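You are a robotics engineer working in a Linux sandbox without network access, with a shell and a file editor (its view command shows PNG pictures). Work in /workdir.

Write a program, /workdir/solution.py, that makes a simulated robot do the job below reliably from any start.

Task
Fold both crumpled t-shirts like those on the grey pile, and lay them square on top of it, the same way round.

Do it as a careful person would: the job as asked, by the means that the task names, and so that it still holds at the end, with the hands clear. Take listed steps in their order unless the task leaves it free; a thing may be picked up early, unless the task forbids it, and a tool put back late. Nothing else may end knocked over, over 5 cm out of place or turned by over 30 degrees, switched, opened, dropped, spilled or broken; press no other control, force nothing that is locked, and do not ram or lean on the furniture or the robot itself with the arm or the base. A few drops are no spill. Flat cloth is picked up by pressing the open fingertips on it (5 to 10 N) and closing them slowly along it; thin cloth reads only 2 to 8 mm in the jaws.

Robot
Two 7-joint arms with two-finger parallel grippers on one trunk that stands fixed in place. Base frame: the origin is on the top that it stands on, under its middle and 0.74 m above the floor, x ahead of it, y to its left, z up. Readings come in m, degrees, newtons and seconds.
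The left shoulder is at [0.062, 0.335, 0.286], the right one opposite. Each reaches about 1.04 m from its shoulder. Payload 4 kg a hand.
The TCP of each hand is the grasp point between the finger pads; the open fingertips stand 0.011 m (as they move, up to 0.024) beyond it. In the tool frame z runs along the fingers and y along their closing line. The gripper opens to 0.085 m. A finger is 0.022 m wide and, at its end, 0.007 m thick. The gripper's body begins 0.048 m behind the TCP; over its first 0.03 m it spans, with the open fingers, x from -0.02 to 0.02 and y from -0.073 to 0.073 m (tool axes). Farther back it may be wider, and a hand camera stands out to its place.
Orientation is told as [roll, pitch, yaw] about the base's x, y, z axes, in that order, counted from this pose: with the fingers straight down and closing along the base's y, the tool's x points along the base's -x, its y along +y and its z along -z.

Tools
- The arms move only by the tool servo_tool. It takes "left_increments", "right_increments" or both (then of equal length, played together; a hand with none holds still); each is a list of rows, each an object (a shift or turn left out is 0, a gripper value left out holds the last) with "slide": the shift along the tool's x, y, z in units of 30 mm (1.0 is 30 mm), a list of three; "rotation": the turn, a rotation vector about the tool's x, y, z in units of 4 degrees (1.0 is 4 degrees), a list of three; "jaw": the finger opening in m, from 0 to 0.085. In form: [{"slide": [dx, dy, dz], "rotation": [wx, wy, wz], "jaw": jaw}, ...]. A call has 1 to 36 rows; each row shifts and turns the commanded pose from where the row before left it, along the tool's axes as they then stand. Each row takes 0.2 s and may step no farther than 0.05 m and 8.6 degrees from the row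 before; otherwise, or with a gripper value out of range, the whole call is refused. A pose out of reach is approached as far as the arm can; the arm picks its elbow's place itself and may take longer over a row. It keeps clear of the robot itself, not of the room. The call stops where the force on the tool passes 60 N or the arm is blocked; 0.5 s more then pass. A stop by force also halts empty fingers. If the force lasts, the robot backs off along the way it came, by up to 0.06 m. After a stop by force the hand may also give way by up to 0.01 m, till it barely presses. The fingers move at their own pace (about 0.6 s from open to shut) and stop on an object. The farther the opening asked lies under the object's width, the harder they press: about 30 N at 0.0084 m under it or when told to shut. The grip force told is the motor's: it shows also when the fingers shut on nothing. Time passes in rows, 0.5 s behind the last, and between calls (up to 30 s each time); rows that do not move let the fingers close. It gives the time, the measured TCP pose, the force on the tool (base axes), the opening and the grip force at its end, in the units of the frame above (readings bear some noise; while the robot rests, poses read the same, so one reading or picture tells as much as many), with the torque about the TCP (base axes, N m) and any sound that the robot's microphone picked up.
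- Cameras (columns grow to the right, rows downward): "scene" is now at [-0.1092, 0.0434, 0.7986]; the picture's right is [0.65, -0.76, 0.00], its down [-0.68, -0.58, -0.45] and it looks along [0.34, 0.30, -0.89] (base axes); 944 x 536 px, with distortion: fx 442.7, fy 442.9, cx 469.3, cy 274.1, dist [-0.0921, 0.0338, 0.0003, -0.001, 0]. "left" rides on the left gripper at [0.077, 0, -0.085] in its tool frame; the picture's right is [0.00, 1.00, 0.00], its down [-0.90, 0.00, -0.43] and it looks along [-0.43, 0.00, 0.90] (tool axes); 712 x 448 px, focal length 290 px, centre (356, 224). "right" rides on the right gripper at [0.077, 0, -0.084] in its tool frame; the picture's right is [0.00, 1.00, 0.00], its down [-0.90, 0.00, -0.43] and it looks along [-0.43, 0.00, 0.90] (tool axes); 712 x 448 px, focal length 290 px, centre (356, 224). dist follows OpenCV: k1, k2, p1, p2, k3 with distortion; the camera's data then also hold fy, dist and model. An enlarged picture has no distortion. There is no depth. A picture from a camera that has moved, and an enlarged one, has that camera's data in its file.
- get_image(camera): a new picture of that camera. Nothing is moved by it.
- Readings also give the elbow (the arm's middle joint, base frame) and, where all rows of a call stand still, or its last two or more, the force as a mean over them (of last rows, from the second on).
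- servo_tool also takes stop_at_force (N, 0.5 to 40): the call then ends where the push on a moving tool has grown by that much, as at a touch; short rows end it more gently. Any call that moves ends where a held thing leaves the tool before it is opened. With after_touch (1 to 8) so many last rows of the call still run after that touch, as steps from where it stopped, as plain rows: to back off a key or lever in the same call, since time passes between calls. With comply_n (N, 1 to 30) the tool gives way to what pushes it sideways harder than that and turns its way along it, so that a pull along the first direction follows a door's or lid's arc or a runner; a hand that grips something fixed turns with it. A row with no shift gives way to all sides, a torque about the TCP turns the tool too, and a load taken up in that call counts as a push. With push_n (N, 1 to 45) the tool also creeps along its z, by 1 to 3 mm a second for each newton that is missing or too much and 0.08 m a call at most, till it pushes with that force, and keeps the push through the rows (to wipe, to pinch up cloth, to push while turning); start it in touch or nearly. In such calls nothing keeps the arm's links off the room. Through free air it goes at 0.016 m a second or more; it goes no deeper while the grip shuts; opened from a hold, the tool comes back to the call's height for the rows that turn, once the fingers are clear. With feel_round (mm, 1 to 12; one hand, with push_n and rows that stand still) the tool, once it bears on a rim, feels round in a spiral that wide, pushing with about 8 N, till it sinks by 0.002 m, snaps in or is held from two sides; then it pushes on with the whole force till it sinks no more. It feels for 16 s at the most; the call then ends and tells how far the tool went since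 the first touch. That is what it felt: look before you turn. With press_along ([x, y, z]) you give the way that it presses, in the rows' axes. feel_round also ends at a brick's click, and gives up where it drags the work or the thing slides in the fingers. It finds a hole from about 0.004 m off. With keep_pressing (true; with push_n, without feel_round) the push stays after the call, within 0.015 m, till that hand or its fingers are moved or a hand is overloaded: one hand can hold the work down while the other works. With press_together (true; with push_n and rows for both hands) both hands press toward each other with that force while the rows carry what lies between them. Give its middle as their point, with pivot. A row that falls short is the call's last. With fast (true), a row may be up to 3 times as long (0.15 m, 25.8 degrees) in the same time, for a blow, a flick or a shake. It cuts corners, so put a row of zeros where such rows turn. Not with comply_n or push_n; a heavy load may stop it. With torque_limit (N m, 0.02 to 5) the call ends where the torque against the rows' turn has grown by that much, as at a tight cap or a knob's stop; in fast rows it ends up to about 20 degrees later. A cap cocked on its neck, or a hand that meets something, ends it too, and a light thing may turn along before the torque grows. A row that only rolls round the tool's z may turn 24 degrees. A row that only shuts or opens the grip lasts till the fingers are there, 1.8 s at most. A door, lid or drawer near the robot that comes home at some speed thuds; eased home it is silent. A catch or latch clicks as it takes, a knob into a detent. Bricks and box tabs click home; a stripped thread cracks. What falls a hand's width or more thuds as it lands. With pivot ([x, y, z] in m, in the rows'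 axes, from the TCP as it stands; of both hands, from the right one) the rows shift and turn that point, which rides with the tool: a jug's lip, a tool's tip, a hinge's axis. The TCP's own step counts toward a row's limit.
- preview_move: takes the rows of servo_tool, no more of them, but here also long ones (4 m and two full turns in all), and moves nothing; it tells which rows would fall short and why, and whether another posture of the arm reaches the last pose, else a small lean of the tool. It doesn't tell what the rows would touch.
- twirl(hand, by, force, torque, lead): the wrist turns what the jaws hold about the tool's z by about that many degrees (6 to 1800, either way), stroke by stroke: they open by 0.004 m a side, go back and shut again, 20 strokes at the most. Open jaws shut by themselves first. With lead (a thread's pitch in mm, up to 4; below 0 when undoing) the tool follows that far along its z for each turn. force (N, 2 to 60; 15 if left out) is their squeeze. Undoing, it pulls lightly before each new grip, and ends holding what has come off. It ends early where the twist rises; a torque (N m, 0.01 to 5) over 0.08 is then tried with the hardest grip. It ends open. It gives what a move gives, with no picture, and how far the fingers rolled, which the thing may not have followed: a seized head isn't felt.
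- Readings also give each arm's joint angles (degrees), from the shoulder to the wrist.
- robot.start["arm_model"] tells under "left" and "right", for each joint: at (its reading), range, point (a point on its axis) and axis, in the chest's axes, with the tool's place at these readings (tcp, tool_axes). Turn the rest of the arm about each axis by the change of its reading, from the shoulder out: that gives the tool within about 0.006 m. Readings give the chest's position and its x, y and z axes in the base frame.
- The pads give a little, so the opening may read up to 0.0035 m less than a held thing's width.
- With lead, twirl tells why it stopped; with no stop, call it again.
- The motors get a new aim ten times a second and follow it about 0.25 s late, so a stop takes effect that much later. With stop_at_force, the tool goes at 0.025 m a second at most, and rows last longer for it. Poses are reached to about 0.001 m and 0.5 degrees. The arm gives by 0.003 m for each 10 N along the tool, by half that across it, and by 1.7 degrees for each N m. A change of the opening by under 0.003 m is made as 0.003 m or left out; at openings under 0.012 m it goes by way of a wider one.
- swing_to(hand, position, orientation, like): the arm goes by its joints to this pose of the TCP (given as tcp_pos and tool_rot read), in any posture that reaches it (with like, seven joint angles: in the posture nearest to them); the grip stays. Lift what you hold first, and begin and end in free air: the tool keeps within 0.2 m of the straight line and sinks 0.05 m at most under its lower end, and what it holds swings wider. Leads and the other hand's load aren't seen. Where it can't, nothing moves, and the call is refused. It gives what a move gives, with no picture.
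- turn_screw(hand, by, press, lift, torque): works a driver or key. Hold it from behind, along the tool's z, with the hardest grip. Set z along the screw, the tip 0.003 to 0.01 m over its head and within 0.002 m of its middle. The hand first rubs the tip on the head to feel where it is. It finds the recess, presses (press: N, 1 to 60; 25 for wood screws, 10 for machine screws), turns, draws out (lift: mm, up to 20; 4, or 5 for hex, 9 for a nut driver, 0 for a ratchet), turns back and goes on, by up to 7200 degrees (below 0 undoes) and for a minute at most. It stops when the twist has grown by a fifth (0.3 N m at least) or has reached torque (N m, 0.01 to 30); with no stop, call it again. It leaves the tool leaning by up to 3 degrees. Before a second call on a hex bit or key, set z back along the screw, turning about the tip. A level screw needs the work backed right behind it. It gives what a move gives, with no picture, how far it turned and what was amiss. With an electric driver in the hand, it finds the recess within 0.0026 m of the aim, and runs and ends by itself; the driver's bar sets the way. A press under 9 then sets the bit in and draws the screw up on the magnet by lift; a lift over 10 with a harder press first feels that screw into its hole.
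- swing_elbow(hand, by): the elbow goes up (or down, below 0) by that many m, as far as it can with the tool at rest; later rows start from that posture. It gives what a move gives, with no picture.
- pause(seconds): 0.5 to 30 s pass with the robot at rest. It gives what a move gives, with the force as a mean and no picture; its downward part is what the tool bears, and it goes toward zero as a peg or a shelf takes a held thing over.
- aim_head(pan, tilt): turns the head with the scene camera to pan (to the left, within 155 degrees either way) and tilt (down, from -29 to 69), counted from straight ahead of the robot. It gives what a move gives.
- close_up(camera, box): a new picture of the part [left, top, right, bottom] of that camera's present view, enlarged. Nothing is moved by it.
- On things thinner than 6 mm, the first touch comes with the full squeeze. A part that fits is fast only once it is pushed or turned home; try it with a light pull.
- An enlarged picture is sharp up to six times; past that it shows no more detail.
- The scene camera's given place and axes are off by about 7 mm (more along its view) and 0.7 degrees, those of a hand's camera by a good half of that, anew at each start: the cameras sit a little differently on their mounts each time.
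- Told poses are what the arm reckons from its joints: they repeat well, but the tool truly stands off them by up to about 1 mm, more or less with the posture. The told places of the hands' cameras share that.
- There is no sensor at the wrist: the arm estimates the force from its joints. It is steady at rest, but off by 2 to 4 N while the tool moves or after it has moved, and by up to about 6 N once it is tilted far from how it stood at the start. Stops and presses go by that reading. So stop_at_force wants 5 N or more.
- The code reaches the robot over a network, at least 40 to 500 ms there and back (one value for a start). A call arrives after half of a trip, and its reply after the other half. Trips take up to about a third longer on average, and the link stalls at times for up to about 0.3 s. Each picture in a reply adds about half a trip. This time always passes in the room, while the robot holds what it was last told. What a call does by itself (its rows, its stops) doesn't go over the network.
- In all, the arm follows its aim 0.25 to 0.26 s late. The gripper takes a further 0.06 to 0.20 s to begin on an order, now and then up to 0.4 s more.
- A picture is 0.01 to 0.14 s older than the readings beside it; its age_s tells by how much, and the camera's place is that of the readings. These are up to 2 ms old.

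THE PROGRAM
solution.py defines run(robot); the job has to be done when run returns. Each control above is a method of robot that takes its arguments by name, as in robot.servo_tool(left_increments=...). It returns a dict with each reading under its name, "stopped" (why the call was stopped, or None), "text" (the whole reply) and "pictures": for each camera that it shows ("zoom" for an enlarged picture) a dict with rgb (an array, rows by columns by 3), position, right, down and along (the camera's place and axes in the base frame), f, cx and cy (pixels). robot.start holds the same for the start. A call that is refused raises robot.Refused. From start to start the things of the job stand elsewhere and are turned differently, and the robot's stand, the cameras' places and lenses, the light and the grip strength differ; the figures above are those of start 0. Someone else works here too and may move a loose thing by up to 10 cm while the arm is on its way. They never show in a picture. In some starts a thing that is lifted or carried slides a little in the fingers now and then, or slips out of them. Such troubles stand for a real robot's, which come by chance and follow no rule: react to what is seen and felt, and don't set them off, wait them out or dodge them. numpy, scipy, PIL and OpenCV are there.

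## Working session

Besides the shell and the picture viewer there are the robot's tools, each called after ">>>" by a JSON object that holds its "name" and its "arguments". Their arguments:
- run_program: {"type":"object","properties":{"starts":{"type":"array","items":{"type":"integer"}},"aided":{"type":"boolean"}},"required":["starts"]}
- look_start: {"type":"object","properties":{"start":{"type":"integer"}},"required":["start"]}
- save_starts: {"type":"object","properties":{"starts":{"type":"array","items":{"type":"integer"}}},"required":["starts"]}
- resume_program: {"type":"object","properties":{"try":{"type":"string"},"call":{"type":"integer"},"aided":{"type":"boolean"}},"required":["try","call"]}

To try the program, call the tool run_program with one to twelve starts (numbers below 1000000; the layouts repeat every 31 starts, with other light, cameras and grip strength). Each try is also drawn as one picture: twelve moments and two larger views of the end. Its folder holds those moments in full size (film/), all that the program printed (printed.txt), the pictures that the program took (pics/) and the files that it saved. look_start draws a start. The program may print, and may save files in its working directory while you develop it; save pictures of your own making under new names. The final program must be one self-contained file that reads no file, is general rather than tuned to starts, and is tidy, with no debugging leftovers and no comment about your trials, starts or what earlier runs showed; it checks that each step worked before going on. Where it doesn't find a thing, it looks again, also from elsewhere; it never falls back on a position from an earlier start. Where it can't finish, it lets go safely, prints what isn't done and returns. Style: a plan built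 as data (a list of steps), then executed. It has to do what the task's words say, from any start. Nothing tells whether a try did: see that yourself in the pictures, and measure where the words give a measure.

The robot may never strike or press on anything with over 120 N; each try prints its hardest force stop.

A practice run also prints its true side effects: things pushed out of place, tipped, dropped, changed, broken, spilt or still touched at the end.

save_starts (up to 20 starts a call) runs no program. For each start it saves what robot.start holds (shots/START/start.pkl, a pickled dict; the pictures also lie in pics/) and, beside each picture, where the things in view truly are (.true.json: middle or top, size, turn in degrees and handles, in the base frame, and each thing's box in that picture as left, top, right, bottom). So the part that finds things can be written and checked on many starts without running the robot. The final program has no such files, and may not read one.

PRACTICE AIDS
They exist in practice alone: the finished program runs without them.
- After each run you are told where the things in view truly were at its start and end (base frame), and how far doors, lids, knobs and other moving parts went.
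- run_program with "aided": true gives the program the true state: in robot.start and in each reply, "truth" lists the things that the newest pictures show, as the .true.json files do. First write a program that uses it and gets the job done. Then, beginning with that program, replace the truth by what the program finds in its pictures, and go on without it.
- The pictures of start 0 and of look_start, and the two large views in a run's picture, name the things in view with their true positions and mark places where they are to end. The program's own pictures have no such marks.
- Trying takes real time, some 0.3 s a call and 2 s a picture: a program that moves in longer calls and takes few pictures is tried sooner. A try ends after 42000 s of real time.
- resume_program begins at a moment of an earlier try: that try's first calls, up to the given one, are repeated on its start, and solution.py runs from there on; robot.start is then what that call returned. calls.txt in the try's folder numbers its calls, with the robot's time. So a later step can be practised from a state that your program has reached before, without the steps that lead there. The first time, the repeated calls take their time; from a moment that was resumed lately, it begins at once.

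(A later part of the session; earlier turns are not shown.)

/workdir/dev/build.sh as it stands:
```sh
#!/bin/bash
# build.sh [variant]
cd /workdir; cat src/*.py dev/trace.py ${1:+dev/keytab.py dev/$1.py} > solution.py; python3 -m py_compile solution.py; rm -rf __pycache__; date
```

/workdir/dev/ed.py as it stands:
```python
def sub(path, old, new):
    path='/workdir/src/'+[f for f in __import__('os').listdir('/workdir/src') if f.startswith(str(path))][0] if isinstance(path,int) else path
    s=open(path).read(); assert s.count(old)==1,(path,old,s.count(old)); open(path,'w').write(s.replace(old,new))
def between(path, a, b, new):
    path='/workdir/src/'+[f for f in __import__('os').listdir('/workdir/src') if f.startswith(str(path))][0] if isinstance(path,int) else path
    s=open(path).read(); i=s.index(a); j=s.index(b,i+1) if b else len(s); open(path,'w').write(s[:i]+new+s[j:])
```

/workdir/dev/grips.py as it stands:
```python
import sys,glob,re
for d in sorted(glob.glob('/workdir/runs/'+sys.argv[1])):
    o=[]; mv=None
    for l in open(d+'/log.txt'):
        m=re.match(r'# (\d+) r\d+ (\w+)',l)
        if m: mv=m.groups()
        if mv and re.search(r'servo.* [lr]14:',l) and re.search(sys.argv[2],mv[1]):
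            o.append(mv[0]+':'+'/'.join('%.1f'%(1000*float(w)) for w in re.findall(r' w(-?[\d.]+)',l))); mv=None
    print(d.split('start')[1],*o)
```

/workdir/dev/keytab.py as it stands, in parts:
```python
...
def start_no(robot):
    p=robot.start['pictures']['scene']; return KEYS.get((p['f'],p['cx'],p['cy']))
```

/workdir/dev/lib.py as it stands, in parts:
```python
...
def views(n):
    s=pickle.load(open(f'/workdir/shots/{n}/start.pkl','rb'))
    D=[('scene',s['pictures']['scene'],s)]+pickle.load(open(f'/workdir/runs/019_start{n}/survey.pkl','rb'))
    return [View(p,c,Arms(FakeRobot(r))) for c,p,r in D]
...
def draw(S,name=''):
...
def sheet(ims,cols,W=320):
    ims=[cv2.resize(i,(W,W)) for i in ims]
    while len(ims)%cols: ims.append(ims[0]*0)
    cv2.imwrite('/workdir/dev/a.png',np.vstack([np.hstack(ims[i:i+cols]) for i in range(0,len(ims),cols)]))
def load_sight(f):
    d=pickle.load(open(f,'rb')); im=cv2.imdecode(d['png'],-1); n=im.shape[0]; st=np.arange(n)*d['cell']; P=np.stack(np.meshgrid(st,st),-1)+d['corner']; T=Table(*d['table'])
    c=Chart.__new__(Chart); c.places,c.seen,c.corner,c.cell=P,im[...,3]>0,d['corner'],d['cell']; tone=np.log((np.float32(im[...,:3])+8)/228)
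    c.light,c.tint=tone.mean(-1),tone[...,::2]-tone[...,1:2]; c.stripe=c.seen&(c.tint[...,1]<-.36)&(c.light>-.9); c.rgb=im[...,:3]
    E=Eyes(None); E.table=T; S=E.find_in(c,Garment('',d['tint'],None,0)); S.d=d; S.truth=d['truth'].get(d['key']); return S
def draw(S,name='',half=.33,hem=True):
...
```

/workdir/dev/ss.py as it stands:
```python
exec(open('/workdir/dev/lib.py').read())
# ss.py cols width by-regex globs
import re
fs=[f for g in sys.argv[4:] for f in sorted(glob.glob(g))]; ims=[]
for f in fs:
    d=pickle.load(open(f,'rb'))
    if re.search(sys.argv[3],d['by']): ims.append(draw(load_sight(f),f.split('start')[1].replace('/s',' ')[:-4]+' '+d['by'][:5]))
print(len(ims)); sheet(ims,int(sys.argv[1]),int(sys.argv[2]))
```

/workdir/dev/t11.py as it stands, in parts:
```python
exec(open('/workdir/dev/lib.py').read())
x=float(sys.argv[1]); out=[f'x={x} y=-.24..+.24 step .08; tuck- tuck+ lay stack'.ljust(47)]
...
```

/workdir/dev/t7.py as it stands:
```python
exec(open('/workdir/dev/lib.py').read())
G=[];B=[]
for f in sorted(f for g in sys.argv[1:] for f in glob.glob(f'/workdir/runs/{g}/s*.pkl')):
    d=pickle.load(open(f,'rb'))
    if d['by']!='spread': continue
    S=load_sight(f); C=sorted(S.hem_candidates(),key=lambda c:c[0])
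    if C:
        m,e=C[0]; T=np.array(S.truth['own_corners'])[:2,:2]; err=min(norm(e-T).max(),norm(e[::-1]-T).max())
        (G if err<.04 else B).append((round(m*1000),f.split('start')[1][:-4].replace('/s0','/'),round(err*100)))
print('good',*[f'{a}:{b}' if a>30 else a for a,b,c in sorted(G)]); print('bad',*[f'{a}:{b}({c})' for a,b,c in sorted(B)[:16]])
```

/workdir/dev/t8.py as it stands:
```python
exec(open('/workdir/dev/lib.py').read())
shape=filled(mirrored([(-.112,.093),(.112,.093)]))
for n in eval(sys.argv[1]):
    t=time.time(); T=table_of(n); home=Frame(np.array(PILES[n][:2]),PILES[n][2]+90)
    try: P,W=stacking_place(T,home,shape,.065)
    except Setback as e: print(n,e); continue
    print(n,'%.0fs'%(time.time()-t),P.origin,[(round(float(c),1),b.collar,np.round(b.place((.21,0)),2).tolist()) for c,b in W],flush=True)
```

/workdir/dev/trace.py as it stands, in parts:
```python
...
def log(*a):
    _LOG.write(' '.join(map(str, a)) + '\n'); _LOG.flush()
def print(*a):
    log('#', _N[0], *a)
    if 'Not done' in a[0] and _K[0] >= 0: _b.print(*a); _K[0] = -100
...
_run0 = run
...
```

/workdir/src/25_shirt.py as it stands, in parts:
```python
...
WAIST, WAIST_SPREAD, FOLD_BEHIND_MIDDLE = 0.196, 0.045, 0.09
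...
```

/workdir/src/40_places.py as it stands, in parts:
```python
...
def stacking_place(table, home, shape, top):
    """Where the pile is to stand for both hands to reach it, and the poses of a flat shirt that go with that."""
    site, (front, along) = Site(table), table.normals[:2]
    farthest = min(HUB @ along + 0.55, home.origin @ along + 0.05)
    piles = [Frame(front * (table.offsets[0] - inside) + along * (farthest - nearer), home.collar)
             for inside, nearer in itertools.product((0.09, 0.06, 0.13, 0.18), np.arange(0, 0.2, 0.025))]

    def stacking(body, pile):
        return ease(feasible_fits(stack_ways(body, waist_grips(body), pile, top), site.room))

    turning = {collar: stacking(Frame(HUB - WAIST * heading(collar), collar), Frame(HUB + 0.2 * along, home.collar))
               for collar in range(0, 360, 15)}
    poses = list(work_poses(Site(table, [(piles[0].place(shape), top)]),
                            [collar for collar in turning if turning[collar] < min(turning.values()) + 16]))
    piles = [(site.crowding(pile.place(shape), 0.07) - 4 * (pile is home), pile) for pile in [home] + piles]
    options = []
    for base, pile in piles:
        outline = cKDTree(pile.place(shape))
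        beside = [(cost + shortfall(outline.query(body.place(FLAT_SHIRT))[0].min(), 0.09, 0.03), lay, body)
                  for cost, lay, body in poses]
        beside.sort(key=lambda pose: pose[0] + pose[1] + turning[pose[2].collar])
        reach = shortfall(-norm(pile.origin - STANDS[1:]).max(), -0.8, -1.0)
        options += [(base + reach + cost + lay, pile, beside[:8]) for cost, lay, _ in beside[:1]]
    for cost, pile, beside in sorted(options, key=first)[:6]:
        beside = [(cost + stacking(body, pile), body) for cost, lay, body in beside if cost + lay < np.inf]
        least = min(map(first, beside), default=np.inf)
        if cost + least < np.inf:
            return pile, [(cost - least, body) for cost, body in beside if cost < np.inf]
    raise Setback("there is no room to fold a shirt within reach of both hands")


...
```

```bash
cd /workdir && export OMP_NUM_THREADS=1 && python3 - <<'EOF'
exec(open('dev/ed.py').read())
sub(40,'home.origin @ along + 0.05','home.origin @ along + 0.11')
sub(40,'HUB + 0.2 * along','HUB + 0.35 * along')
sub(40,'min(turning.values()) + 16','min(turning.values()) + 10')
sub(40,'        options += [(base + reach + cost + lay, pile, beside[:8]) for cost, lay, _ in beside[:1]]',
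'''        if beside:
            costs = [cost + lay for cost, lay, _ in beside[:4]]
            options.append((base + reach + (costs[0] + np.minimum(costs, 20).mean()) / 2, pile, beside[:8]))''')
EOF
(python3 dev/t8.py 23,0,1,18,2 & python3 dev/t8.py 13,6,5,27,30,7; wait)
```

```text
13 26s [0.28 0.5 ] [(0.0, 90, [0.28, 0.11]), (2.7, 105, [0.26, 0.06]), (0.6, 90, [0.25, 0.03]), (8.6, 60, [0.25, -0.06]), (2.4, 75, [0.26, 0.06])]
23 31s [0.33  0.425] [(0.0, 105, [0.3, 0.03]), (7.3, 105, [0.3, -0.12]), (2.6, 60, [0.28, -0.01])]
0 23s [0.28 0.45] [(0.0, 105, [0.29, 0.05]), (0.5, 105, [0.26, 0.08]), (5.9, 60, [0.25, -0.04]), (2.4, 75, [0.28, 0.06]), (5.2, 60, [0.28, -0.01]), (2.5, 90, [0.25, 0.03])]
6 there is no room to fold a shirt within reach of both hands
5 38s [0.688 0.363] [(1.7, 60, [0.37, 0.14]), (0.3, 135, [0.36, 0.23]), (0.0, 135, [0.33, 0.2]), (1.8, 75, [0.35, 0.18]), (1.6, 90, [0.29, 0.12]), (0.1, 135, [0.3, 0.17]), (1.1, 75, [0.28, 0.08]), (2.5, 90, [0.32, 0.15])]
1 42s [0.688 0.363] [(1.7, 60, [0.37, 0.14]), (0.3, 135, [0.36, 0.23]), (0.0, 135, [0.33, 0.2]), (1.8, 75, [0.35, 0.18]), (1.6, 90, [0.29, 0.12]), (0.1, 135, [0.3, 0.17]), (1.1, 75, [0.28, 0.08]), (2.5, 90, [0.32, 0.15])]
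27 39s [0.329 0.175] [(2.7, 285, [0.34, -0.23]), (0.0, 90, [0.31, -0.18])]
30 33s [0.279 0.225] [(0.0, 105, [0.29, -0.12])]
18 55s [0.329 0.275] [(0.0, 105, [0.3, -0.12]), (5.3, 255, [0.3, -0.12])]
7 there is no room to fold a shirt within reach of both hands
2 42s [0.329 0.375] [(4.9, 105, [0.3, -0.12]), (0.0, 60, [0.28, -0.01]), (0.2, 105, [0.3, 0.03])]
```

```bash
cd /workdir && export OMP_NUM_THREADS=1 && cat > dev/v3.py <<'EOF'
def variant(robot):
    global HEM_BITE,HEM_INSET,HEM_SPLAY,HEM_OPENING,TUCK_PULL,WAIST_SPREAD
    i=[23,17,19,0,8,14,15,21,20,25,5,12].index(start_no(robot)); _LIMIT[0]=4200
    HEM_BITE,HEM_INSET,HEM_SPLAY,HEM_OPENING=[(.02,.01,0,.035),(.019,.019,45,.04),(.013,.026,90,.045)][i%3]
    TUCK_PULL=(0,.018)[i//3%2]; WAIST_SPREAD=(.04,.05)[i//6]
    log('#','V',i%3,TUCK_PULL,WAIST_SPREAD); _run0(robot)
EOF
(timeout 550 python3 dev/mock.py 17, 1| cut -c1-500 &  timeout 550 python3 dev/mock.py 12, | cut -c1-500; wait); dev/build.sh v3
```

```text
12 93s 248 set_ 4/0.7[0.35 0.63] | haul 2/0.2[0.29 0.08] | ends 3/0.4 | hem 10/0.3 c75[0.34 0.23] | tuck 0/0.1 | tuck 0/0.0 | tow l0/0.0 | stac 11/0.6[0.65 0.4 ] | haul 2/0.3[0.26 0.04] | ends 4/0.4 | hem 11/0.5 c270[ 0.24 -0.09] | hem 4/0.5 c135[0.33 0.2 ] | tuck 1/0.2 | tuck 2/0.2 | stac 7/0.4[0.65 0.4 ] | pus l0/0.2 | pus l0/0.1 END
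17 114s 212 set_ 3/0.2[ 0.2  -0.66] | haul 1/0.2[0.29 0.  ] | ends 2/0.2 | hem 6/0.4 c105[0.26 0.09] | tuck 2/0.1 | tuck 1/0.1 | stac 7/0.3[0.33 0.56] | haul 2/0.4[ 0.29 -0.08] | hem 21/0.3 c240[ 0.31 -0.09] | tuck 0/0.1 | stac 15/1.0[0.33 0.56] END
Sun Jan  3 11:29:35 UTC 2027
```

>>> {"name": "run_program", "arguments": {"starts": [23,17,19,0,8,14,15,21,20,25,5,12], "aided": true}}

```text
start 23: the program ran to its end; ended at 784 s after 284 calls; force stops 0; side effects: tee pile was pushed out of place; picture: runs/024_start23/film.png
truly, at the start (base frame, m): red t-shirt middle [0.291, -0.217, 0.026], its own corners (two of the hem, then the upper outer ends) [[0.273, -0.212, 0.001], [0.313, -0.265, 0.001], [0.34, -0.299, 0.005], [0.216, -0.152, 0.001]], the middle of its top edge [0.305, -0.331, 0.001], 24% lying open; teal t-shirt middle [0.348, 0.378, 0.026], its own corners (two of the hem, then the upper outer ends) [[0.366, 0.37, 0.001], [0.335, 0.429, 0.001], [0.315, 0.467, 0.005], [0.411, 0.301, 0.001]], the middle of its top edge [0.354, 0.493, 0.001], 24% lying open
truly, at the end (base frame, m): red t-shirt middle [0.339, -0.211, 0.008], its own corners (two of the hem, then the upper outer ends) [[0.49, -0.303, 0.019], [0.458, -0.047, 0.014], [0.173, -0.042, 0.007], [0.249, -0.263, 0.001]], the middle of its top edge [0.177, -0.304, 0.002], 64% lying open; teal t-shirt middle [0.341, 0.432, 0.056], its own corners (two of the hem, then the upper outer ends) [[0.269, 0.374, 0.061], [0.248, 0.46, 0.048], [0.276, 0.406, 0.052], [0.298, 0.425, 0.052]], the middle of its top edge [0.238, 0.433, 0.043], 28% lying open
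crash

start 17: the program ran to its end; ended at 773 s after 248 calls; force stops 0; side effects: none; picture: runs/024_start17/film.png
truly, at the start (base frame, m): red t-shirt middle [0.289, -0.335, 0.026], its own corners (two of the hem, then the upper outer ends) [[0.27, -0.332, 0.001], [0.315, -0.381, 0.001], [0.344, -0.412, 0.005], [0.208, -0.277, 0.001]], the middle of its top edge [0.313, -0.447, 0.001], 24% lying open; teal t-shirt middle [0.368, 0.257, 0.026], its own corners (two of the hem, then the upper outer ends) [[0.38, 0.242, 0.001], [0.378, 0.309, 0.001], [0.376, 0.351, 0.005], [0.39, 0.16, 0.001]], the middle of its top edge [0.423, 0.358, 0.001], 24% lying open
truly, at the end (base frame, m): red t-shirt middle [0.344, -0.116, 0.011], its own corners (two of the hem, then the upper outer ends) [[0.279, -0.283, 0.027], [0.481, -0.24, 0.007], [0.489, 0.003, 0.013], [0.259, -0.046, 0.001]], the middle of its top edge [0.273, 0.054, 0.005], 58% lying open; teal t-shirt middle [0.348, 0.586, 0.055], its own corners (two of the hem, then the upper outer ends) [[0.271, 0.542, 0.05], [0.268, 0.638, 0.052], [0.268, 0.603, 0.043], [0.322, 0.573, 0.055]], the middle of its top edge [0.234, 0.575, 0.043], 30% lying open; folded grey t-shirt middle [0.335, 0.575, 0.031], turned 92.0 degrees; folded grey t-shirt middle [0.335, 0.583, 0.01], turned 89.0 degrees
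crash

start 19: the program ran to its end; ended at 791 s after 240 calls; force stops 0; side effects: tee pile was pushed out of place; red tee is still touched; picture: runs/024_start19/film.png
truly, at the start (base frame, m): red t-shirt middle [0.249, -0.259, 0.026], its own corners (two of the hem, then the upper outer ends) [[0.235, -0.247, 0.001], [0.248, -0.313, 0.001], [0.257, -0.354, 0.005], [0.211, -0.168, 0.001]], the middle of its top edge [0.213, -0.368, 0.001], 24% lying open; teal t-shirt middle [0.406, 0.416, 0.026], its own corners (two of the hem, then the upper outer ends) [[0.421, 0.403, 0.001], [0.408, 0.469, 0.001], [0.399, 0.51, 0.005], [0.444, 0.324, 0.001]], the middle of its top edge [0.444, 0.524, 0.001], 24% lying open
truly, at the end (base frame, m): red t-shirt middle [0.225, -0.014, 0.011], its own corners (two of the hem, then the upper outer ends) [[0.13, -0.07, 0.015], [0.37, -0.171, 0.024], [0.152, -0.221, 0.023], [0.141, 0.225, 0.016]], the middle of its top edge [0.143, -0.012, 0.002], 45% lying open; teal t-shirt middle [0.353, 0.405, 0.058], its own corners (two of the hem, then the upper outer ends) [[0.266, 0.371, 0.047], [0.274, 0.442, 0.047], [0.296, 0.395, 0.061], [0.317, 0.393, 0.057]], the middle of its top edge [0.247, 0.409, 0.043], 27% lying open; folded grey t-shirt middle [0.343, 0.402, 0.031], turned 86.0 degrees; folded grey t-shirt middle [0.345, 0.418, 0.01], turned 84.0 degrees
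crash

start 0: the program ran to its end; ended at 781 s after 239 calls; force stops 0; side effects: none; picture: runs/024_start0/film.png
truly, at the start (base frame, m): red t-shirt middle [0.301, -0.028, 0.026], its own corners (two of the hem, then the upper outer ends) [[0.284, -0.02, 0.001], [0.316, -0.079, 0.001], [0.336, -0.116, 0.005], [0.238, 0.049, 0.001]], the middle of its top edge [0.297, -0.143, 0.001], 24% lying open; teal t-shirt middle [0.303, 0.621, 0.026], its own corners (two of the hem, then the upper outer ends) [[0.314, 0.605, 0.001], [0.316, 0.672, 0.001], [0.317, 0.715, 0.005], [0.319, 0.523, 0.001]], the middle of its top edge [0.364, 0.718, 0.001], 24% lying open
truly, at the end (base frame, m): red t-shirt middle [-0.05, 0.816, 0.016], its own corners (two of the hem, then the upper outer ends) [[-0.12, 0.795, 0.002], [-0.013, 0.653, 0.002], [0.006, 0.646, 0.001], [-0.05, 1.014, 0.022]], the middle of its top edge [0.046, 0.809, 0.002], 38% lying open; teal t-shirt middle [0.213, 0.004, 0.008], its own corners (two of the hem, then the upper outer ends) [[0.312, 0.062, 0.019], [0.104, 0.217, 0.004], [0.397, 0.123, 0.002], [0.092, -0.233, 0.011]], the middle of its top edge [0.31, -0.12, 0.002], 60% lying open
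crash

start 8: the program ran to its end; ended at 781 s after 263 calls; force stops 0; side effects: tee pile was pushed out of place; tee pile was pushed out of place; red tee is still touched; picture: runs/024_start8/film.png
truly, at the start (base frame, m): red t-shirt middle [0.304, -0.029, 0.026], its own corners (two of the hem, then the upper outer ends) [[0.285, -0.028, 0.001], [0.336, -0.072, 0.001], [0.368, -0.099, 0.005], [0.218, 0.019, 0.001]], the middle of its top edge [0.341, -0.138, 0.001], 24% lying open; teal t-shirt middle [0.316, 0.561, 0.026], its own corners (two of the hem, then the upper outer ends) [[0.332, 0.551, 0.001], [0.311, 0.614, 0.001], [0.298, 0.654, 0.005], [0.365, 0.475, 0.001]], the middle of its top edge [0.341, 0.673, 0.001], 23% lying open
truly, at the end (base frame, m): red t-shirt middle [0.256, -0.052, 0.01], its own corners (two of the hem, then the upper outer ends) [[0.071, -0.114, 0.04], [0.286, -0.24, 0.036], [0.464, -0.012, 0.024], [0.183, 0.117, 0.029]], the middle of its top edge [0.333, 0.114, 0.003], 73% lying open; teal t-shirt middle [0.291, 0.48, 0.057], its own corners (two of the hem, then the upper outer ends) [[0.225, 0.425, 0.054], [0.238, 0.531, 0.055], [0.269, 0.503, 0.055], [0.222, 0.448, 0.052]], the middle of its top edge [0.191, 0.518, 0.043], 29% lying open
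crash

start 14: the program ran to its end; ended at 775 s after 237 calls; force stops 0; side effects: teal tee is still touched; picture: runs/024_start14/film.png
truly, at the start (base frame, m): red t-shirt middle [0.295, 0.1, 0.026], its own corners (two of the hem, then the upper outer ends) [[0.28, 0.11, 0.001], [0.298, 0.046, 0.001], [0.31, 0.006, 0.005], [0.25, 0.188, 0.001]], the middle of its top edge [0.266, -0.012, 0.001], 24% lying open; teal t-shirt middle [0.378, 0.695, 0.026], its own corners (two of the hem, then the upper outer ends) [[0.39, 0.68, 0.001], [0.387, 0.747, 0.001], [0.385, 0.789, 0.005], [0.401, 0.598, 0.001]], the middle of its top edge [0.431, 0.796, 0.001], 24% lying open
truly, at the end (base frame, m): red t-shirt middle [0.023, 0.694, 0.009], its own corners (two of the hem, then the upper outer ends) [[-0.033, 0.749, 0.018], [0.05, 0.905, 0.009], [0.03, 0.9, 0.001], [-0.006, 0.449, 0.001]], the middle of its top edge [0.092, 0.677, 0.002], 44% lying open; teal t-shirt middle [0.306, 0.046, 0.011], its own corners (two of the hem, then the upper outer ends) [[0.258, -0.171, 0.006], [0.388, -0.135, 0.007], [0.433, 0.111, 0.001], [0.237, 0.146, 0.001]], the middle of its top edge [0.303, 0.239, 0.002], 62% lying open
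crash

start 15: the program ran to its end; ended at 442 s after 122 calls; force stops 0; side effects: none; picture: runs/024_start15/film.png
truly, at the start (base frame, m): red t-shirt middle [0.271, -0.025, 0.026], its own corners (two of the hem, then the upper outer ends) [[0.252, -0.025, 0.001], [0.303, -0.068, 0.001], [0.335, -0.095, 0.005], [0.184, 0.023, 0.001]], the middle of its top edge [0.309, -0.134, 0.001], 24% lying open; teal t-shirt middle [0.308, 0.587, 0.026], its own corners (two of the hem, then the upper outer ends) [[0.323, 0.576, 0.001], [0.307, 0.641, 0.001], [0.297, 0.682, 0.005], [0.35, 0.498, 0.001]], the middle of its top edge [0.342, 0.698, 0.001], 24% lying open
truly, at the end (base frame, m): red t-shirt middle [0.03, 0.761, 0.015], its own corners (two of the hem, then the upper outer ends) [[-0.032, 0.75, 0.002], [0.1, 0.987, 0.007], [0.092, 0.919, 0.001], [0.027, 0.498, 0.02]], the middle of its top edge [0.064, 0.71, 0.011], 37% lying open; teal t-shirt middle [0.308, 0.587, 0.026], its own corners (two of the hem, then the upper outer ends) [[0.323, 0.576, 0.001], [0.307, 0.641, 0.001], [0.297, 0.682, 0.005], [0.35, 0.498, 0.001]], the middle of its top edge [0.342, 0.698, 0.001], 24% lying open
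Not done: set the second shirt aside

start 21: the program ran to its end; ended at 731 s after 222 calls; force stops 0; side effects: red tee is still touched; picture: runs/024_start21/film.png
truly, at the start (base frame, m): red t-shirt middle [0.239, -0.262, 0.026], its own corners (two of the hem, then the upper outer ends) [[0.221, -0.256, 0.001], [0.258, -0.312, 0.001], [0.281, -0.347, 0.005], [0.17, -0.191, 0.001]], the middle of its top edge [0.244, -0.377, 0.001], 24% lying open; teal t-shirt middle [0.332, 0.307, 0.026], its own corners (two of the hem, then the upper outer ends) [[0.341, 0.291, 0.001], [0.353, 0.357, 0.001], [0.359, 0.398, 0.005], [0.335, 0.208, 0.001]], the middle of its top edge [0.406, 0.395, 0.001], 24% lying open
truly, at the end (base frame, m): red t-shirt middle [0.219, -0.083, 0.007], its own corners (two of the hem, then the upper outer ends) [[0.037, -0.162, 0.006], [0.256, -0.28, 0.006], [0.459, -0.075, 0.004], [0.111, 0.112, 0.001]], the middle of its top edge [0.296, 0.079, 0.005], 74% lying open; teal t-shirt middle [0.294, 0.632, 0.059], its own corners (two of the hem, then the upper outer ends) [[0.256, 0.557, 0.051], [0.231, 0.732, 0.043], [0.227, 0.633, 0.043], [0.239, 0.628, 0.045]], the middle of its top edge [0.195, 0.638, 0.043], 26% lying open
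crash

start 20: the program ran to its end; ended at 841 s after 272 calls; force stops 0; side effects: tee pile was pushed out of place; red tee is still touched; picture: runs/024_start20/film.png
truly, at the start (base frame, m): red t-shirt middle [0.31, -0.254, 0.026], its own corners (two of the hem, then the upper outer ends) [[0.291, -0.254, 0.001], [0.345, -0.295, 0.001], [0.378, -0.32, 0.005], [0.221, -0.21, 0.001]], the middle of its top edge [0.354, -0.36, 0.001], 24% lying open; teal t-shirt middle [0.371, 0.377, 0.026], its own corners (two of the hem, then the upper outer ends) [[0.385, 0.364, 0.001], [0.376, 0.431, 0.001], [0.371, 0.473, 0.005], [0.402, 0.284, 0.001]], the middle of its top edge [0.417, 0.483, 0.001], 24% lying open
truly, at the end (base frame, m): red t-shirt middle [0.271, 0.008, 0.008], its own corners (two of the hem, then the upper outer ends) [[0.468, -0.135, 0.003], [0.447, 0.178, 0.006], [0.182, 0.222, 0.017], [0.181, -0.204, 0.02]], the middle of its top edge [0.199, 0.019, 0.002], 63% lying open; teal t-shirt middle [0.36, 0.435, 0.057], its own corners (two of the hem, then the upper outer ends) [[0.316, 0.387, 0.065], [0.281, 0.464, 0.054], [0.299, 0.417, 0.051], [0.359, 0.422, 0.05]], the middle of its top edge [0.249, 0.413, 0.043], 29% lying open; folded grey t-shirt middle [0.341, 0.425, 0.031], turned 101.0 degrees; folded grey t-shirt middle [0.338, 0.432, 0.01], turned 98.0 degrees
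crash

start 25: the program ran to its end; ended at 723 s after 233 calls; force stops 0; side effects: teal tee is still touched; picture: runs/024_start25/film.png
truly, at the start (base frame, m): red t-shirt middle [0.316, -0.276, 0.026], its own corners (two of the hem, then the upper outer ends) [[0.297, -0.272, 0.001], [0.339, -0.324, 0.001], [0.365, -0.357, 0.005], [0.24, -0.212, 0.001]], the middle of its top edge [0.332, -0.39, 0.001], 24% lying open; teal t-shirt middle [0.35, 0.356, 0.026], its own corners (two of the hem, then the upper outer ends) [[0.365, 0.345, 0.001], [0.347, 0.409, 0.001], [0.334, 0.45, 0.005], [0.396, 0.268, 0.001]], the middle of its top edge [0.378, 0.467, 0.001], 24% lying open
truly, at the end (base frame, m): red t-shirt middle [0.154, -0.584, 0.011], its own corners (two of the hem, then the upper outer ends) [[0.191, -0.727, 0.002], [0.352, -0.578, 0.008], [0.347, -0.555, 0.001], [-0.048, -0.601, 0.018]], the middle of its top edge [0.155, -0.609, 0.002], 45% lying open; teal t-shirt middle [0.298, 0.086, 0.039], its own corners (two of the hem, then the upper outer ends) [[0.132, 0.011, 0.169], [0.437, 0.011, 0.188], [0.481, 0.16, -0.065], [0.122, 0.115, 0.001]], the middle of its top edge [0.302, 0.248, 0.002], 57% lying open
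crash

start 5: the program ran to its end; ended at 759 s after 227 calls; force stops 0; side effects: teal tee is still touched; picture: runs/024_start5/film.png
truly, at the start (base frame, m): red t-shirt middle [0.274, 0.08, 0.026], its own corners (two of the hem, then the upper outer ends) [[0.268, 0.098, 0.001], [0.243, 0.036, 0.001], [0.227, -0.003, 0.005], [0.293, 0.177, 0.001]], the middle of its top edge [0.182, 0.01, 0.001], 24% lying open; teal t-shirt middle [0.699, 0.429, 0.026], its own corners (two of the hem, then the upper outer ends) [[0.696, 0.41, 0.001], [0.747, 0.453, 0.001], [0.779, 0.48, 0.005], [0.638, 0.351, 0.001]], the middle of its top edge [0.813, 0.448, 0.001], 24% lying open
truly, at the end (base frame, m): red t-shirt middle [0.394, 0.634, 0.014], its own corners (two of the hem, then the upper outer ends) [[0.342, 0.67, 0.001], [0.45, 0.467, 0.002], [0.417, 0.425, 0.007], [0.383, 0.859, 0.001]], the middle of its top edge [0.331, 0.63, 0.025], 35% lying open; teal t-shirt middle [0.308, 0.085, 0.008], its own corners (two of the hem, then the upper outer ends) [[0.46, -0.065, 0.001], [0.206, -0.101, 0.01], [0.071, 0.117, 0.032], [0.437, 0.156, 0.001]], the middle of its top edge [0.281, 0.264, 0.025], 78% lying open
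crash

start 12: the program ran to its end; ended at 678 s after 206 calls; force stops 0; side effects: teal tee is still touched; picture: runs/024_start12/film.png
truly, at the start (base frame, m): red t-shirt middle [0.224, -0.011, 0.026], its own corners (two of the hem, then the upper outer ends) [[0.222, 0.008, 0.001], [0.185, -0.047, 0.001], [0.161, -0.082, 0.005], [0.262, 0.081, 0.001]], the middle of its top edge [0.12, -0.06, 0.001], 24% lying open; teal t-shirt middle [0.615, 0.413, 0.026], its own corners (two of the hem, then the upper outer ends) [[0.615, 0.394, 0.001], [0.658, 0.446, 0.001], [0.685, 0.478, 0.005], [0.568, 0.327, 0.001]], the middle of its top edge [0.724, 0.452, 0.001], 24% lying open
truly, at the end (base frame, m): red t-shirt middle [0.38, 0.61, 0.017], its own corners (two of the hem, then the upper outer ends) [[0.338, 0.658, 0.002], [0.353, 0.463, 0.002], [0.323, 0.458, 0.001], [0.491, 0.799, 0.009]], the middle of its top edge [0.32, 0.649, 0.011], 33% lying open; teal t-shirt middle [0.277, 0.028, 0.008], its own corners (two of the hem, then the upper outer ends) [[0.481, 0.026, 0.002], [0.345, 0.263, 0.004], [0.07, 0.15, 0.009], [0.323, -0.161, 0.013]], the middle of its top edge [0.218, -0.071, 0.031], 73% lying open
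crash
```

```bash
cd /workdir && export OMP_NUM_THREADS=1 && cat > dev/lg.sh <<'EOF'
#!/bin/bash
cd /workdir; for d in runs/$1; do echo "== ${d#runs/} $(grep -E '^#|Error' $d/log.txt | grep -v 'if t - _T0' | awk '/Not done/{if(n++)next}1' | sed -E "s/\[\('([lr]+)', ([0-9]+)[0-9.]*, ([0-9.]+)\).*/\2/; s/^# *//; s/Setback in '[^']*'//; s/ r[0-9]+ ([a-z_]+ )/ \1/; s/_(sides|pile|aside)//; s/the (first|second) shirt //" | cut -c1-${2:-60} | uniq | tr '\n' '|' | cut -c1-${3:-900})"; done
EOF
dev/lg.sh '024*'; python3 dev/grips.py '024*' hem
```

```text
== 024_start0 V 0 0.018 0.04|21 set 5|39 haul 1|53 ends 3|69 ends 3|86 ends 2|102 haul 1|118 ends 3|134 ends 3|151 ends 4|167 haul 1|181 ends 3|197 haul 2|207 : the fingers did not catch the cloth|211 ends 3|227 ends 5|~~~~~~~~~~~~~~~~~~~~~^^^^^^^^^^^^^^^^^^^|RuntimeError: time limit|240 r4201 end|
== 024_start12 V 2 0.018 0.05|19 set 3|35 haul 1|49 ends 2|65 ends 3|82 ends 4|99 haul 1|114 ends 3|130 ends 2|147 ends 1|164 haul 3|179 ends 3|196 ends 1|^^^^^^^^^^^^^^^^^^|RuntimeError: time limit|207 r4204 end|
== 024_start14 V 2 0.018 0.04|24 set 5|40 haul 1|54 ends 2|70 ends 3|86 ends 4|102 haul 1|115 ends 1|131 ends 2|147 ends 2|163 haul 1|177 ends 1|193 hem 7|212 tuck 0|228 tuck 0|^^^|RuntimeError: time limit|238 r4260 end|
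== 024_start15 V 0 0 0.05|21 set 18|30 : stopped in row 21 (left hand): the arm was blocked (upp|38 set 14|47 : stopped in row 28 (left hand): the arm was blocked (upp|55 set 14|64 : stopped in row 26 (left hand): the arm was blocked (upp|72 set 14|81 : stopped in row 27 (left hand): the arm was blocked (upp|89 set 14|98 : stopped in row 27 (left hand): the arm was blocked (upp|106 set 14|115 : stopped in row 28 (left hand): the arm was blocked (up|122 Not done: set aside|122 r3134 end|
== 024_start17 V 1 0 0.04|25 set 3|42 haul 0|55 ends 2|71 hem 6|94 tuck 0|114 tuck 0|140 stack 8|161 haul 1|175 ends 1|191 hem 6|208 hem 10|227 tuck 1|243 : the sides of are not folded under|247 hem 9|^^^^^^^^^^^^^^^^^^^^^^^^^^^^^^^^^^^^^^^^^^^^^^^^^^^^^^^^^^^^|RuntimeError: time limit|249 r4204 end|
== 024_start19 V 2 0 0.04|19 set 5|36 haul 1|49 ends 1|65 ends 1|81 hem 6|107 tuck 0|123 tuck 0|141 tow 0|151 tow 0|165 stack 6|186 haul 3|200 ends 2|216 ends 3|232 ends 3|r hand, keys in paths.items()}, opening):|RuntimeError: time limit|241 r4201 end|
== 024_start20 V 2 0 0.05|19 set 4|36 haul 1|49 ends 2|65 hem 6|89 tuck 0|109 tuck 0|129 tow 0|139 tow 0|149 tow 0|166 stack 4|187 haul 2|201 ends 1|217 ends 2|233 ends 2|249 haul 1|262 ends 2|^^^^^^^^^^^^^^^^^^|RuntimeError: time limit|273 r4269 end|
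== 024_start21 V 1 0 0.05|19 set 4|35 haul 1|48 ends 3|64 ends 2|80 hem 8|99 tuck 1|117 tuck 0|143 stack 12|164 haul 2|178 ends 3|194 hem 8|211 hem 15|^^^^^^^^^^^^^^^^^^|RuntimeError: time limit|223 r4209 end|
== 024_start23 V 0 0 0.04|19 set 5|REFUSED swing_to it found no way there; nothing moved {'posi|38 haul 1|51 ends 1|67 hem 5|91 tuck 0|111 tuck 0|131 tow 0|141 tow 0|157 stack 7|178 haul 2|192 ends 2|208 hem 5|225 hem 4|252 tuck 0|268 : the sides of are not folded under|272 hem 9|^^^|RuntimeError: time limit|285 r4213 end|
== 024_start25 V 0 0.018 0.05|19 set 4|36 haul 1|49 ends 2|65 ends 4|81 ends 4|97 haul 2|112 ends 3|128 ends 6|144 ends 6|160 haul 0|173 ends 2|189 ends 5|205 ends 3|217 : does not come to lie flat|223 hem 4|^^^|RuntimeError: time limit|234 r4226 end|
== 024_start5 V 1 0.018 0.05|22 set 3|37 haul 1|51 ends 3|68 ends 2|84 ends 2|100 haul 3|116 haul 1|130 haul 1|147 ends 2|163 hem 18|182 tuck 1|198 : the sides of are not folded under|202 ends 1|218 ends 2|^^^|RuntimeError: time limit|228 r4233 end|
== 024_start8 V 1 0.018 0.04|19 set 16|28 : stopped in row 23 (left hand): the arm was blocked; the|36 haul 1|49 ends 2|65 ends 4|81 hem 7|100 tuck 1|120 tuck 0|140 tow 0|152 tow 0|170 stack 10|189 haul 13|204 ends 3|220 hem 8|237 hem 8|254 hem 4|^^^|RuntimeError: time limit|264 r4215 end|
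0
12
14 193:5.7/6.1
15
17 71:4.0/4.0 191:3.5/4.0 208:3.3/4.0
19 81:3.9/4.5
20 65:4.4/4.0
21 80:4.0/2.8 194:4.0/3.7 211:3.7/4.0
23 67:4.0/3.6 208:3.6/3.6 225:3.6/3.6 272:6.8/4.9
25 223:3.6/3.6
5 163:4.8/3.2
8 81:4.5/2.5 220:3.2/3.5 237:2.5/3.5 254:5.3/4.0
```

```bash
cd /workdir && export OMP_NUM_THREADS=1 && python3 dev/ss.py 11 180 'spread' 'runs/024_start0/s*.pkl' 'runs/024_start1[24]/s*.pkl' 'runs/024_start25/s*.pkl' 'runs/024_start5/s*.pkl'; python3 dev/t7.py '024*'
```

```text
61
good 4 6 6 7 7 8 8 9 9 9 9 11 11 11 12 12 13 13 13 14 14 15 15 18 23 30 88:21/064 109:12/114 112:19/216 112:19/232
bad 11:5/180(4) 12:21/097(5) 17:8/254(29) 35:14/131(34) 38:0/102(8) 40:0/086(8) 40:5/202(28) 41:12/164(30) 41:17/247(25) 42:0/227(11) 44:25/189(13) 45:23/272(27) 45:5/130(16) 45:5/218(27) 47:0/069(19) 47:25/205(14)
```

View /workdir/dev/a.png

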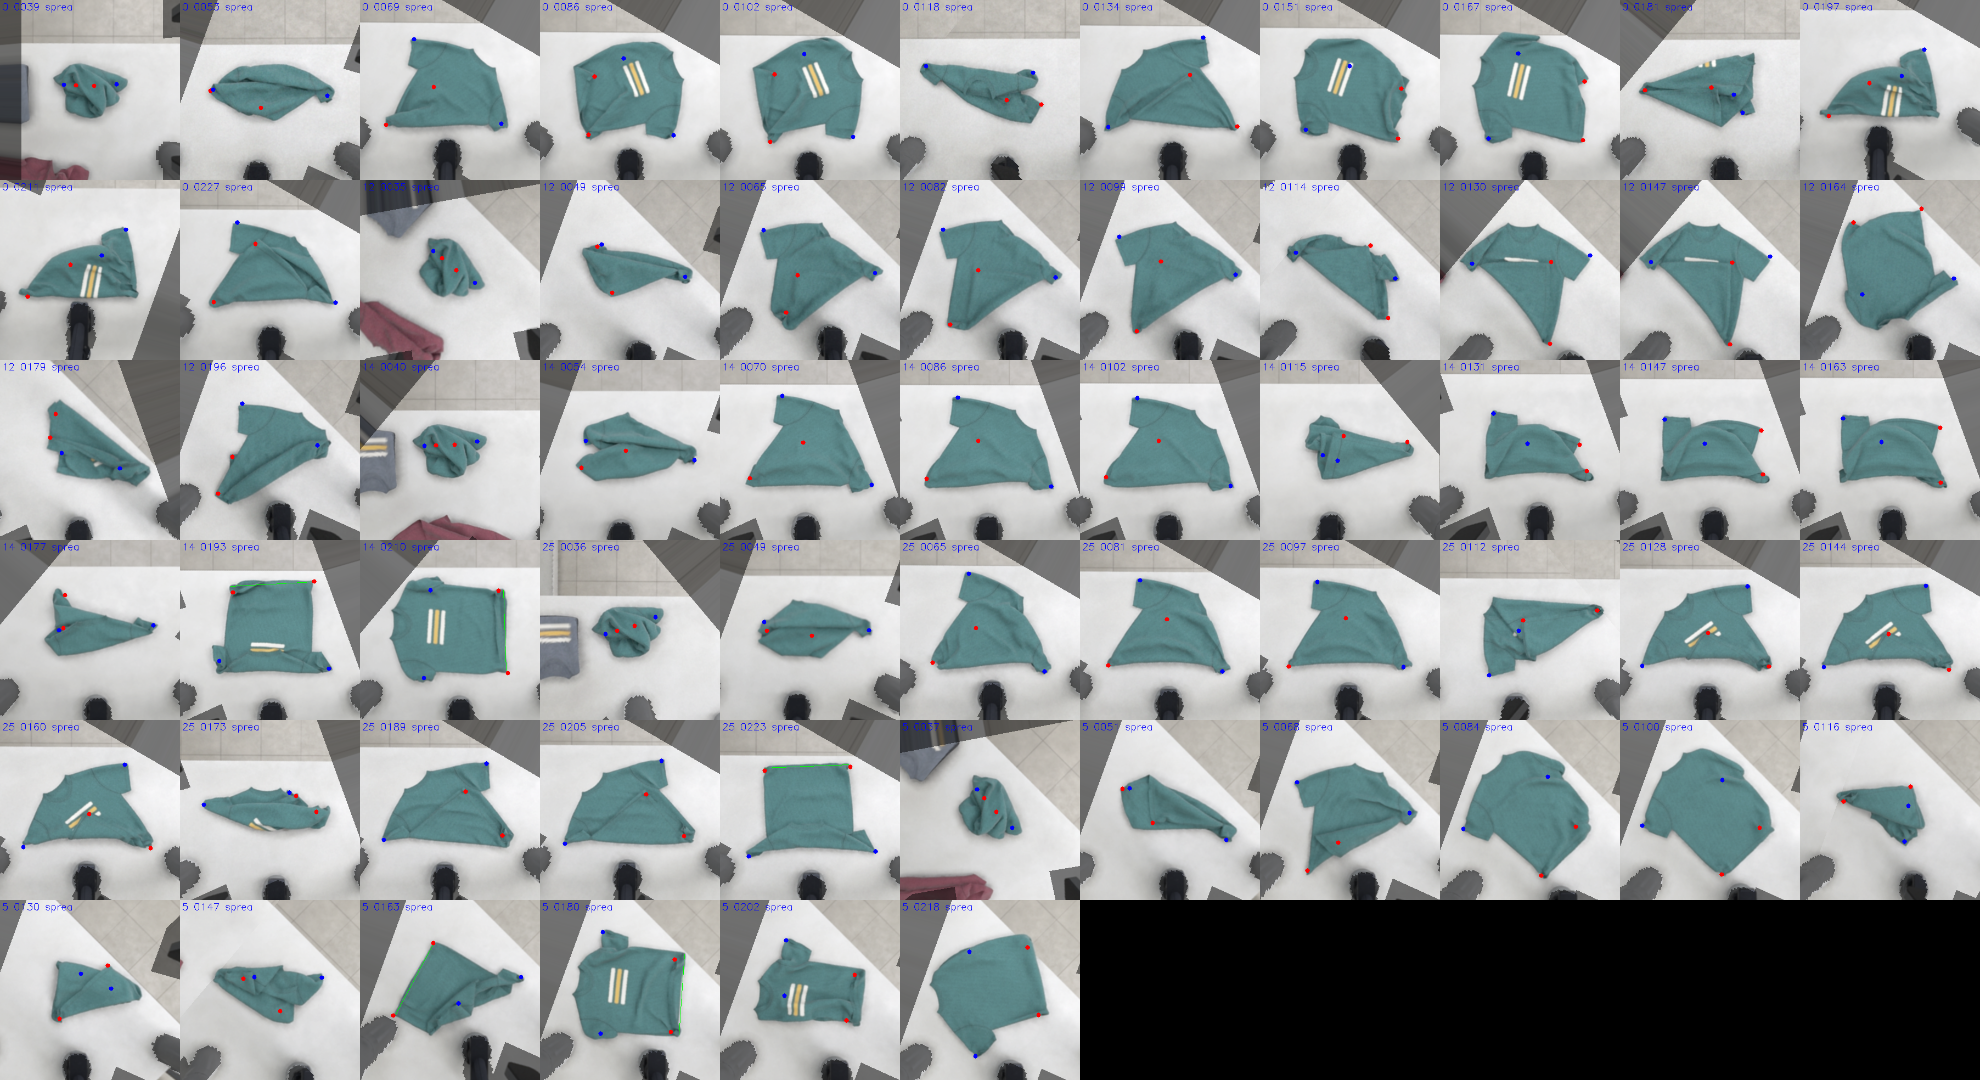

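```bash
cd /workdir && export OMP_NUM_THREADS=1 && cat > dev/after.py <<'EOF'
exec(open('/workdir/dev/lib.py').read())
# after.py cols width move-regex half runglobs : first shirt sighting after each such move
import re; ims=[]
for d in [f for g in sys.argv[5:] for f in sorted(glob.glob('/workdir/runs/'+g))]:
    L=open(d+'/log.txt').read(); fs=sorted(glob.glob(d+'/s*.pkl')); v=re.search(r'^# V (.*)',L,re.M)
    for n,m in re.findall(r'^# (\d+) r\d+ (\w+) \[\(',L,re.M):
        f=[f for f in fs if int(f[-8:-4])>int(n)+8]
        if f and re.search(sys.argv[3],m): ims.append(draw(load_sight(f[0]),f"{d.split('start')[1]}/{n} {m[:4]} {v[1].replace('0.','.') if v else ''}",float(sys.argv[4])))
print(len(ims)); sheet(ims,int(sys.argv[1]),int(sys.argv[2]))
EOF
python3 dev/after.py 6 320 hem .29 024_start23 024_start25 024_start17 024_start8 024_start21 024_start5 024_start19 024_start14 024_start20
```

```text
15
```

View /workdir/dev/a.png

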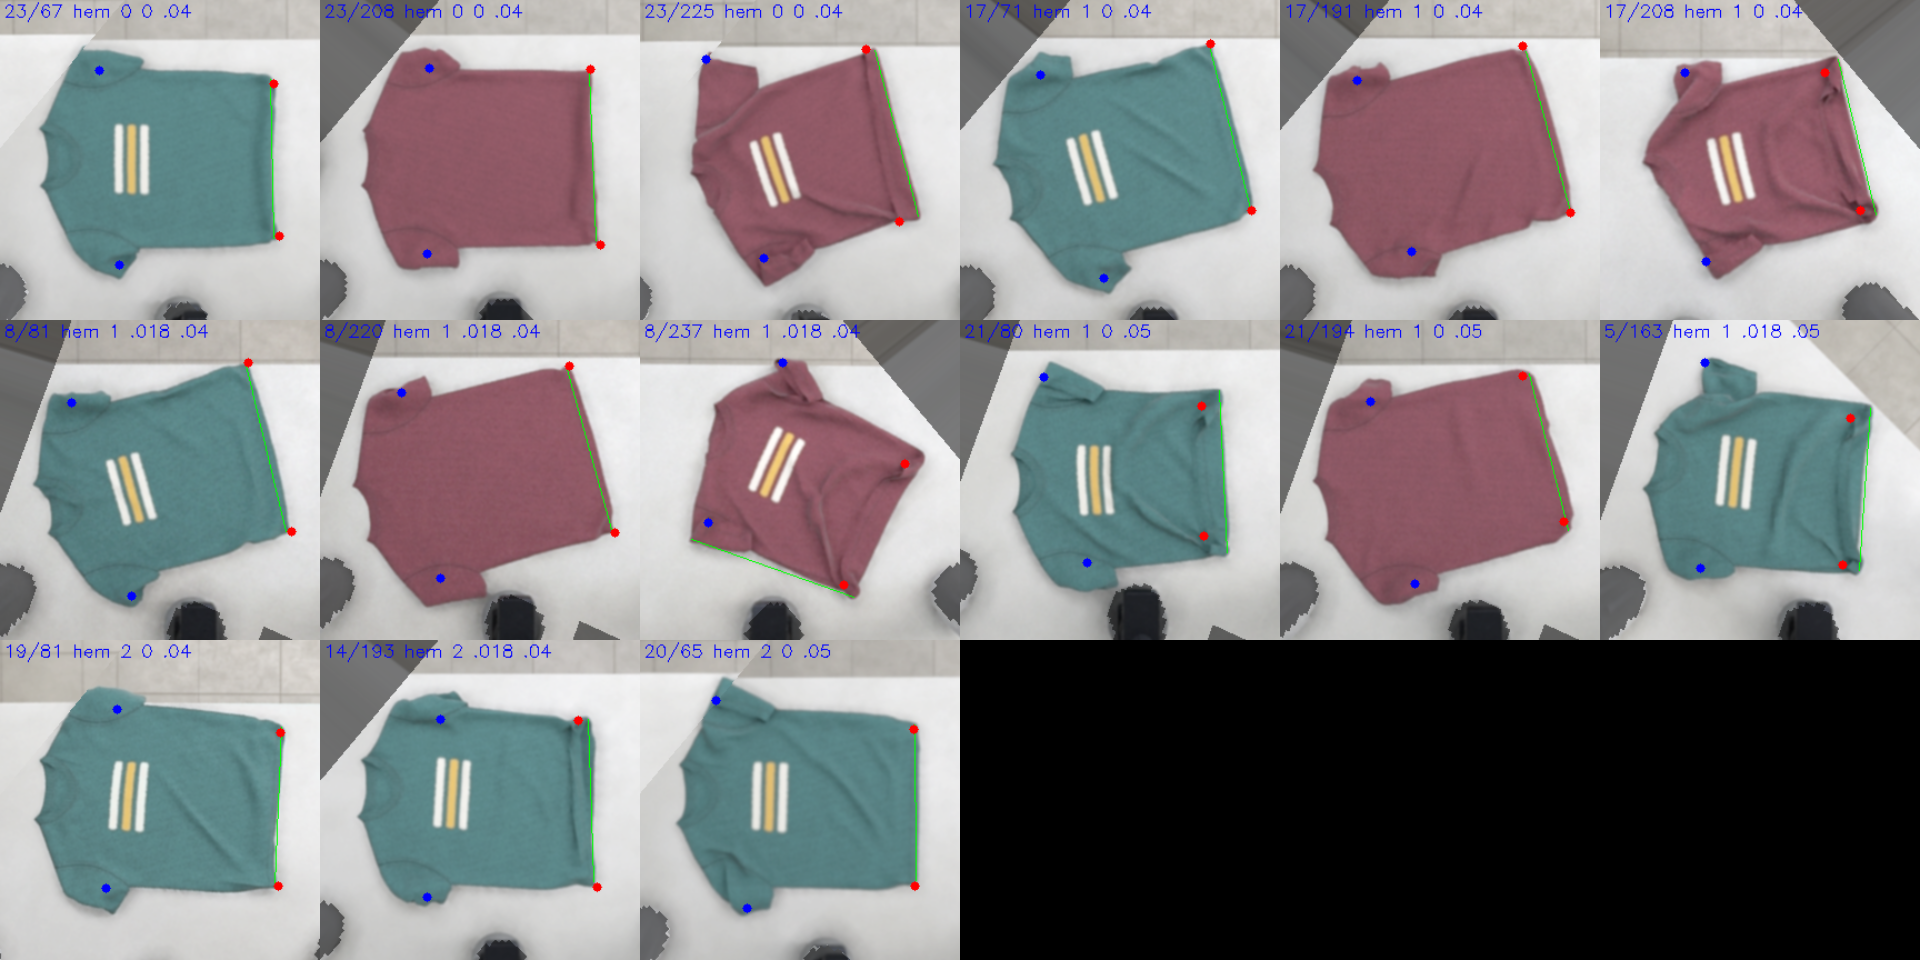

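```bash
cd /workdir && export OMP_NUM_THREADS=1 && python3 dev/after.py 7 275 'tuck|stack' .25 024_start23 024_start17 024_start8 024_start21 024_start5 024_start19 024_start14 024_start20
```

```text
22
```

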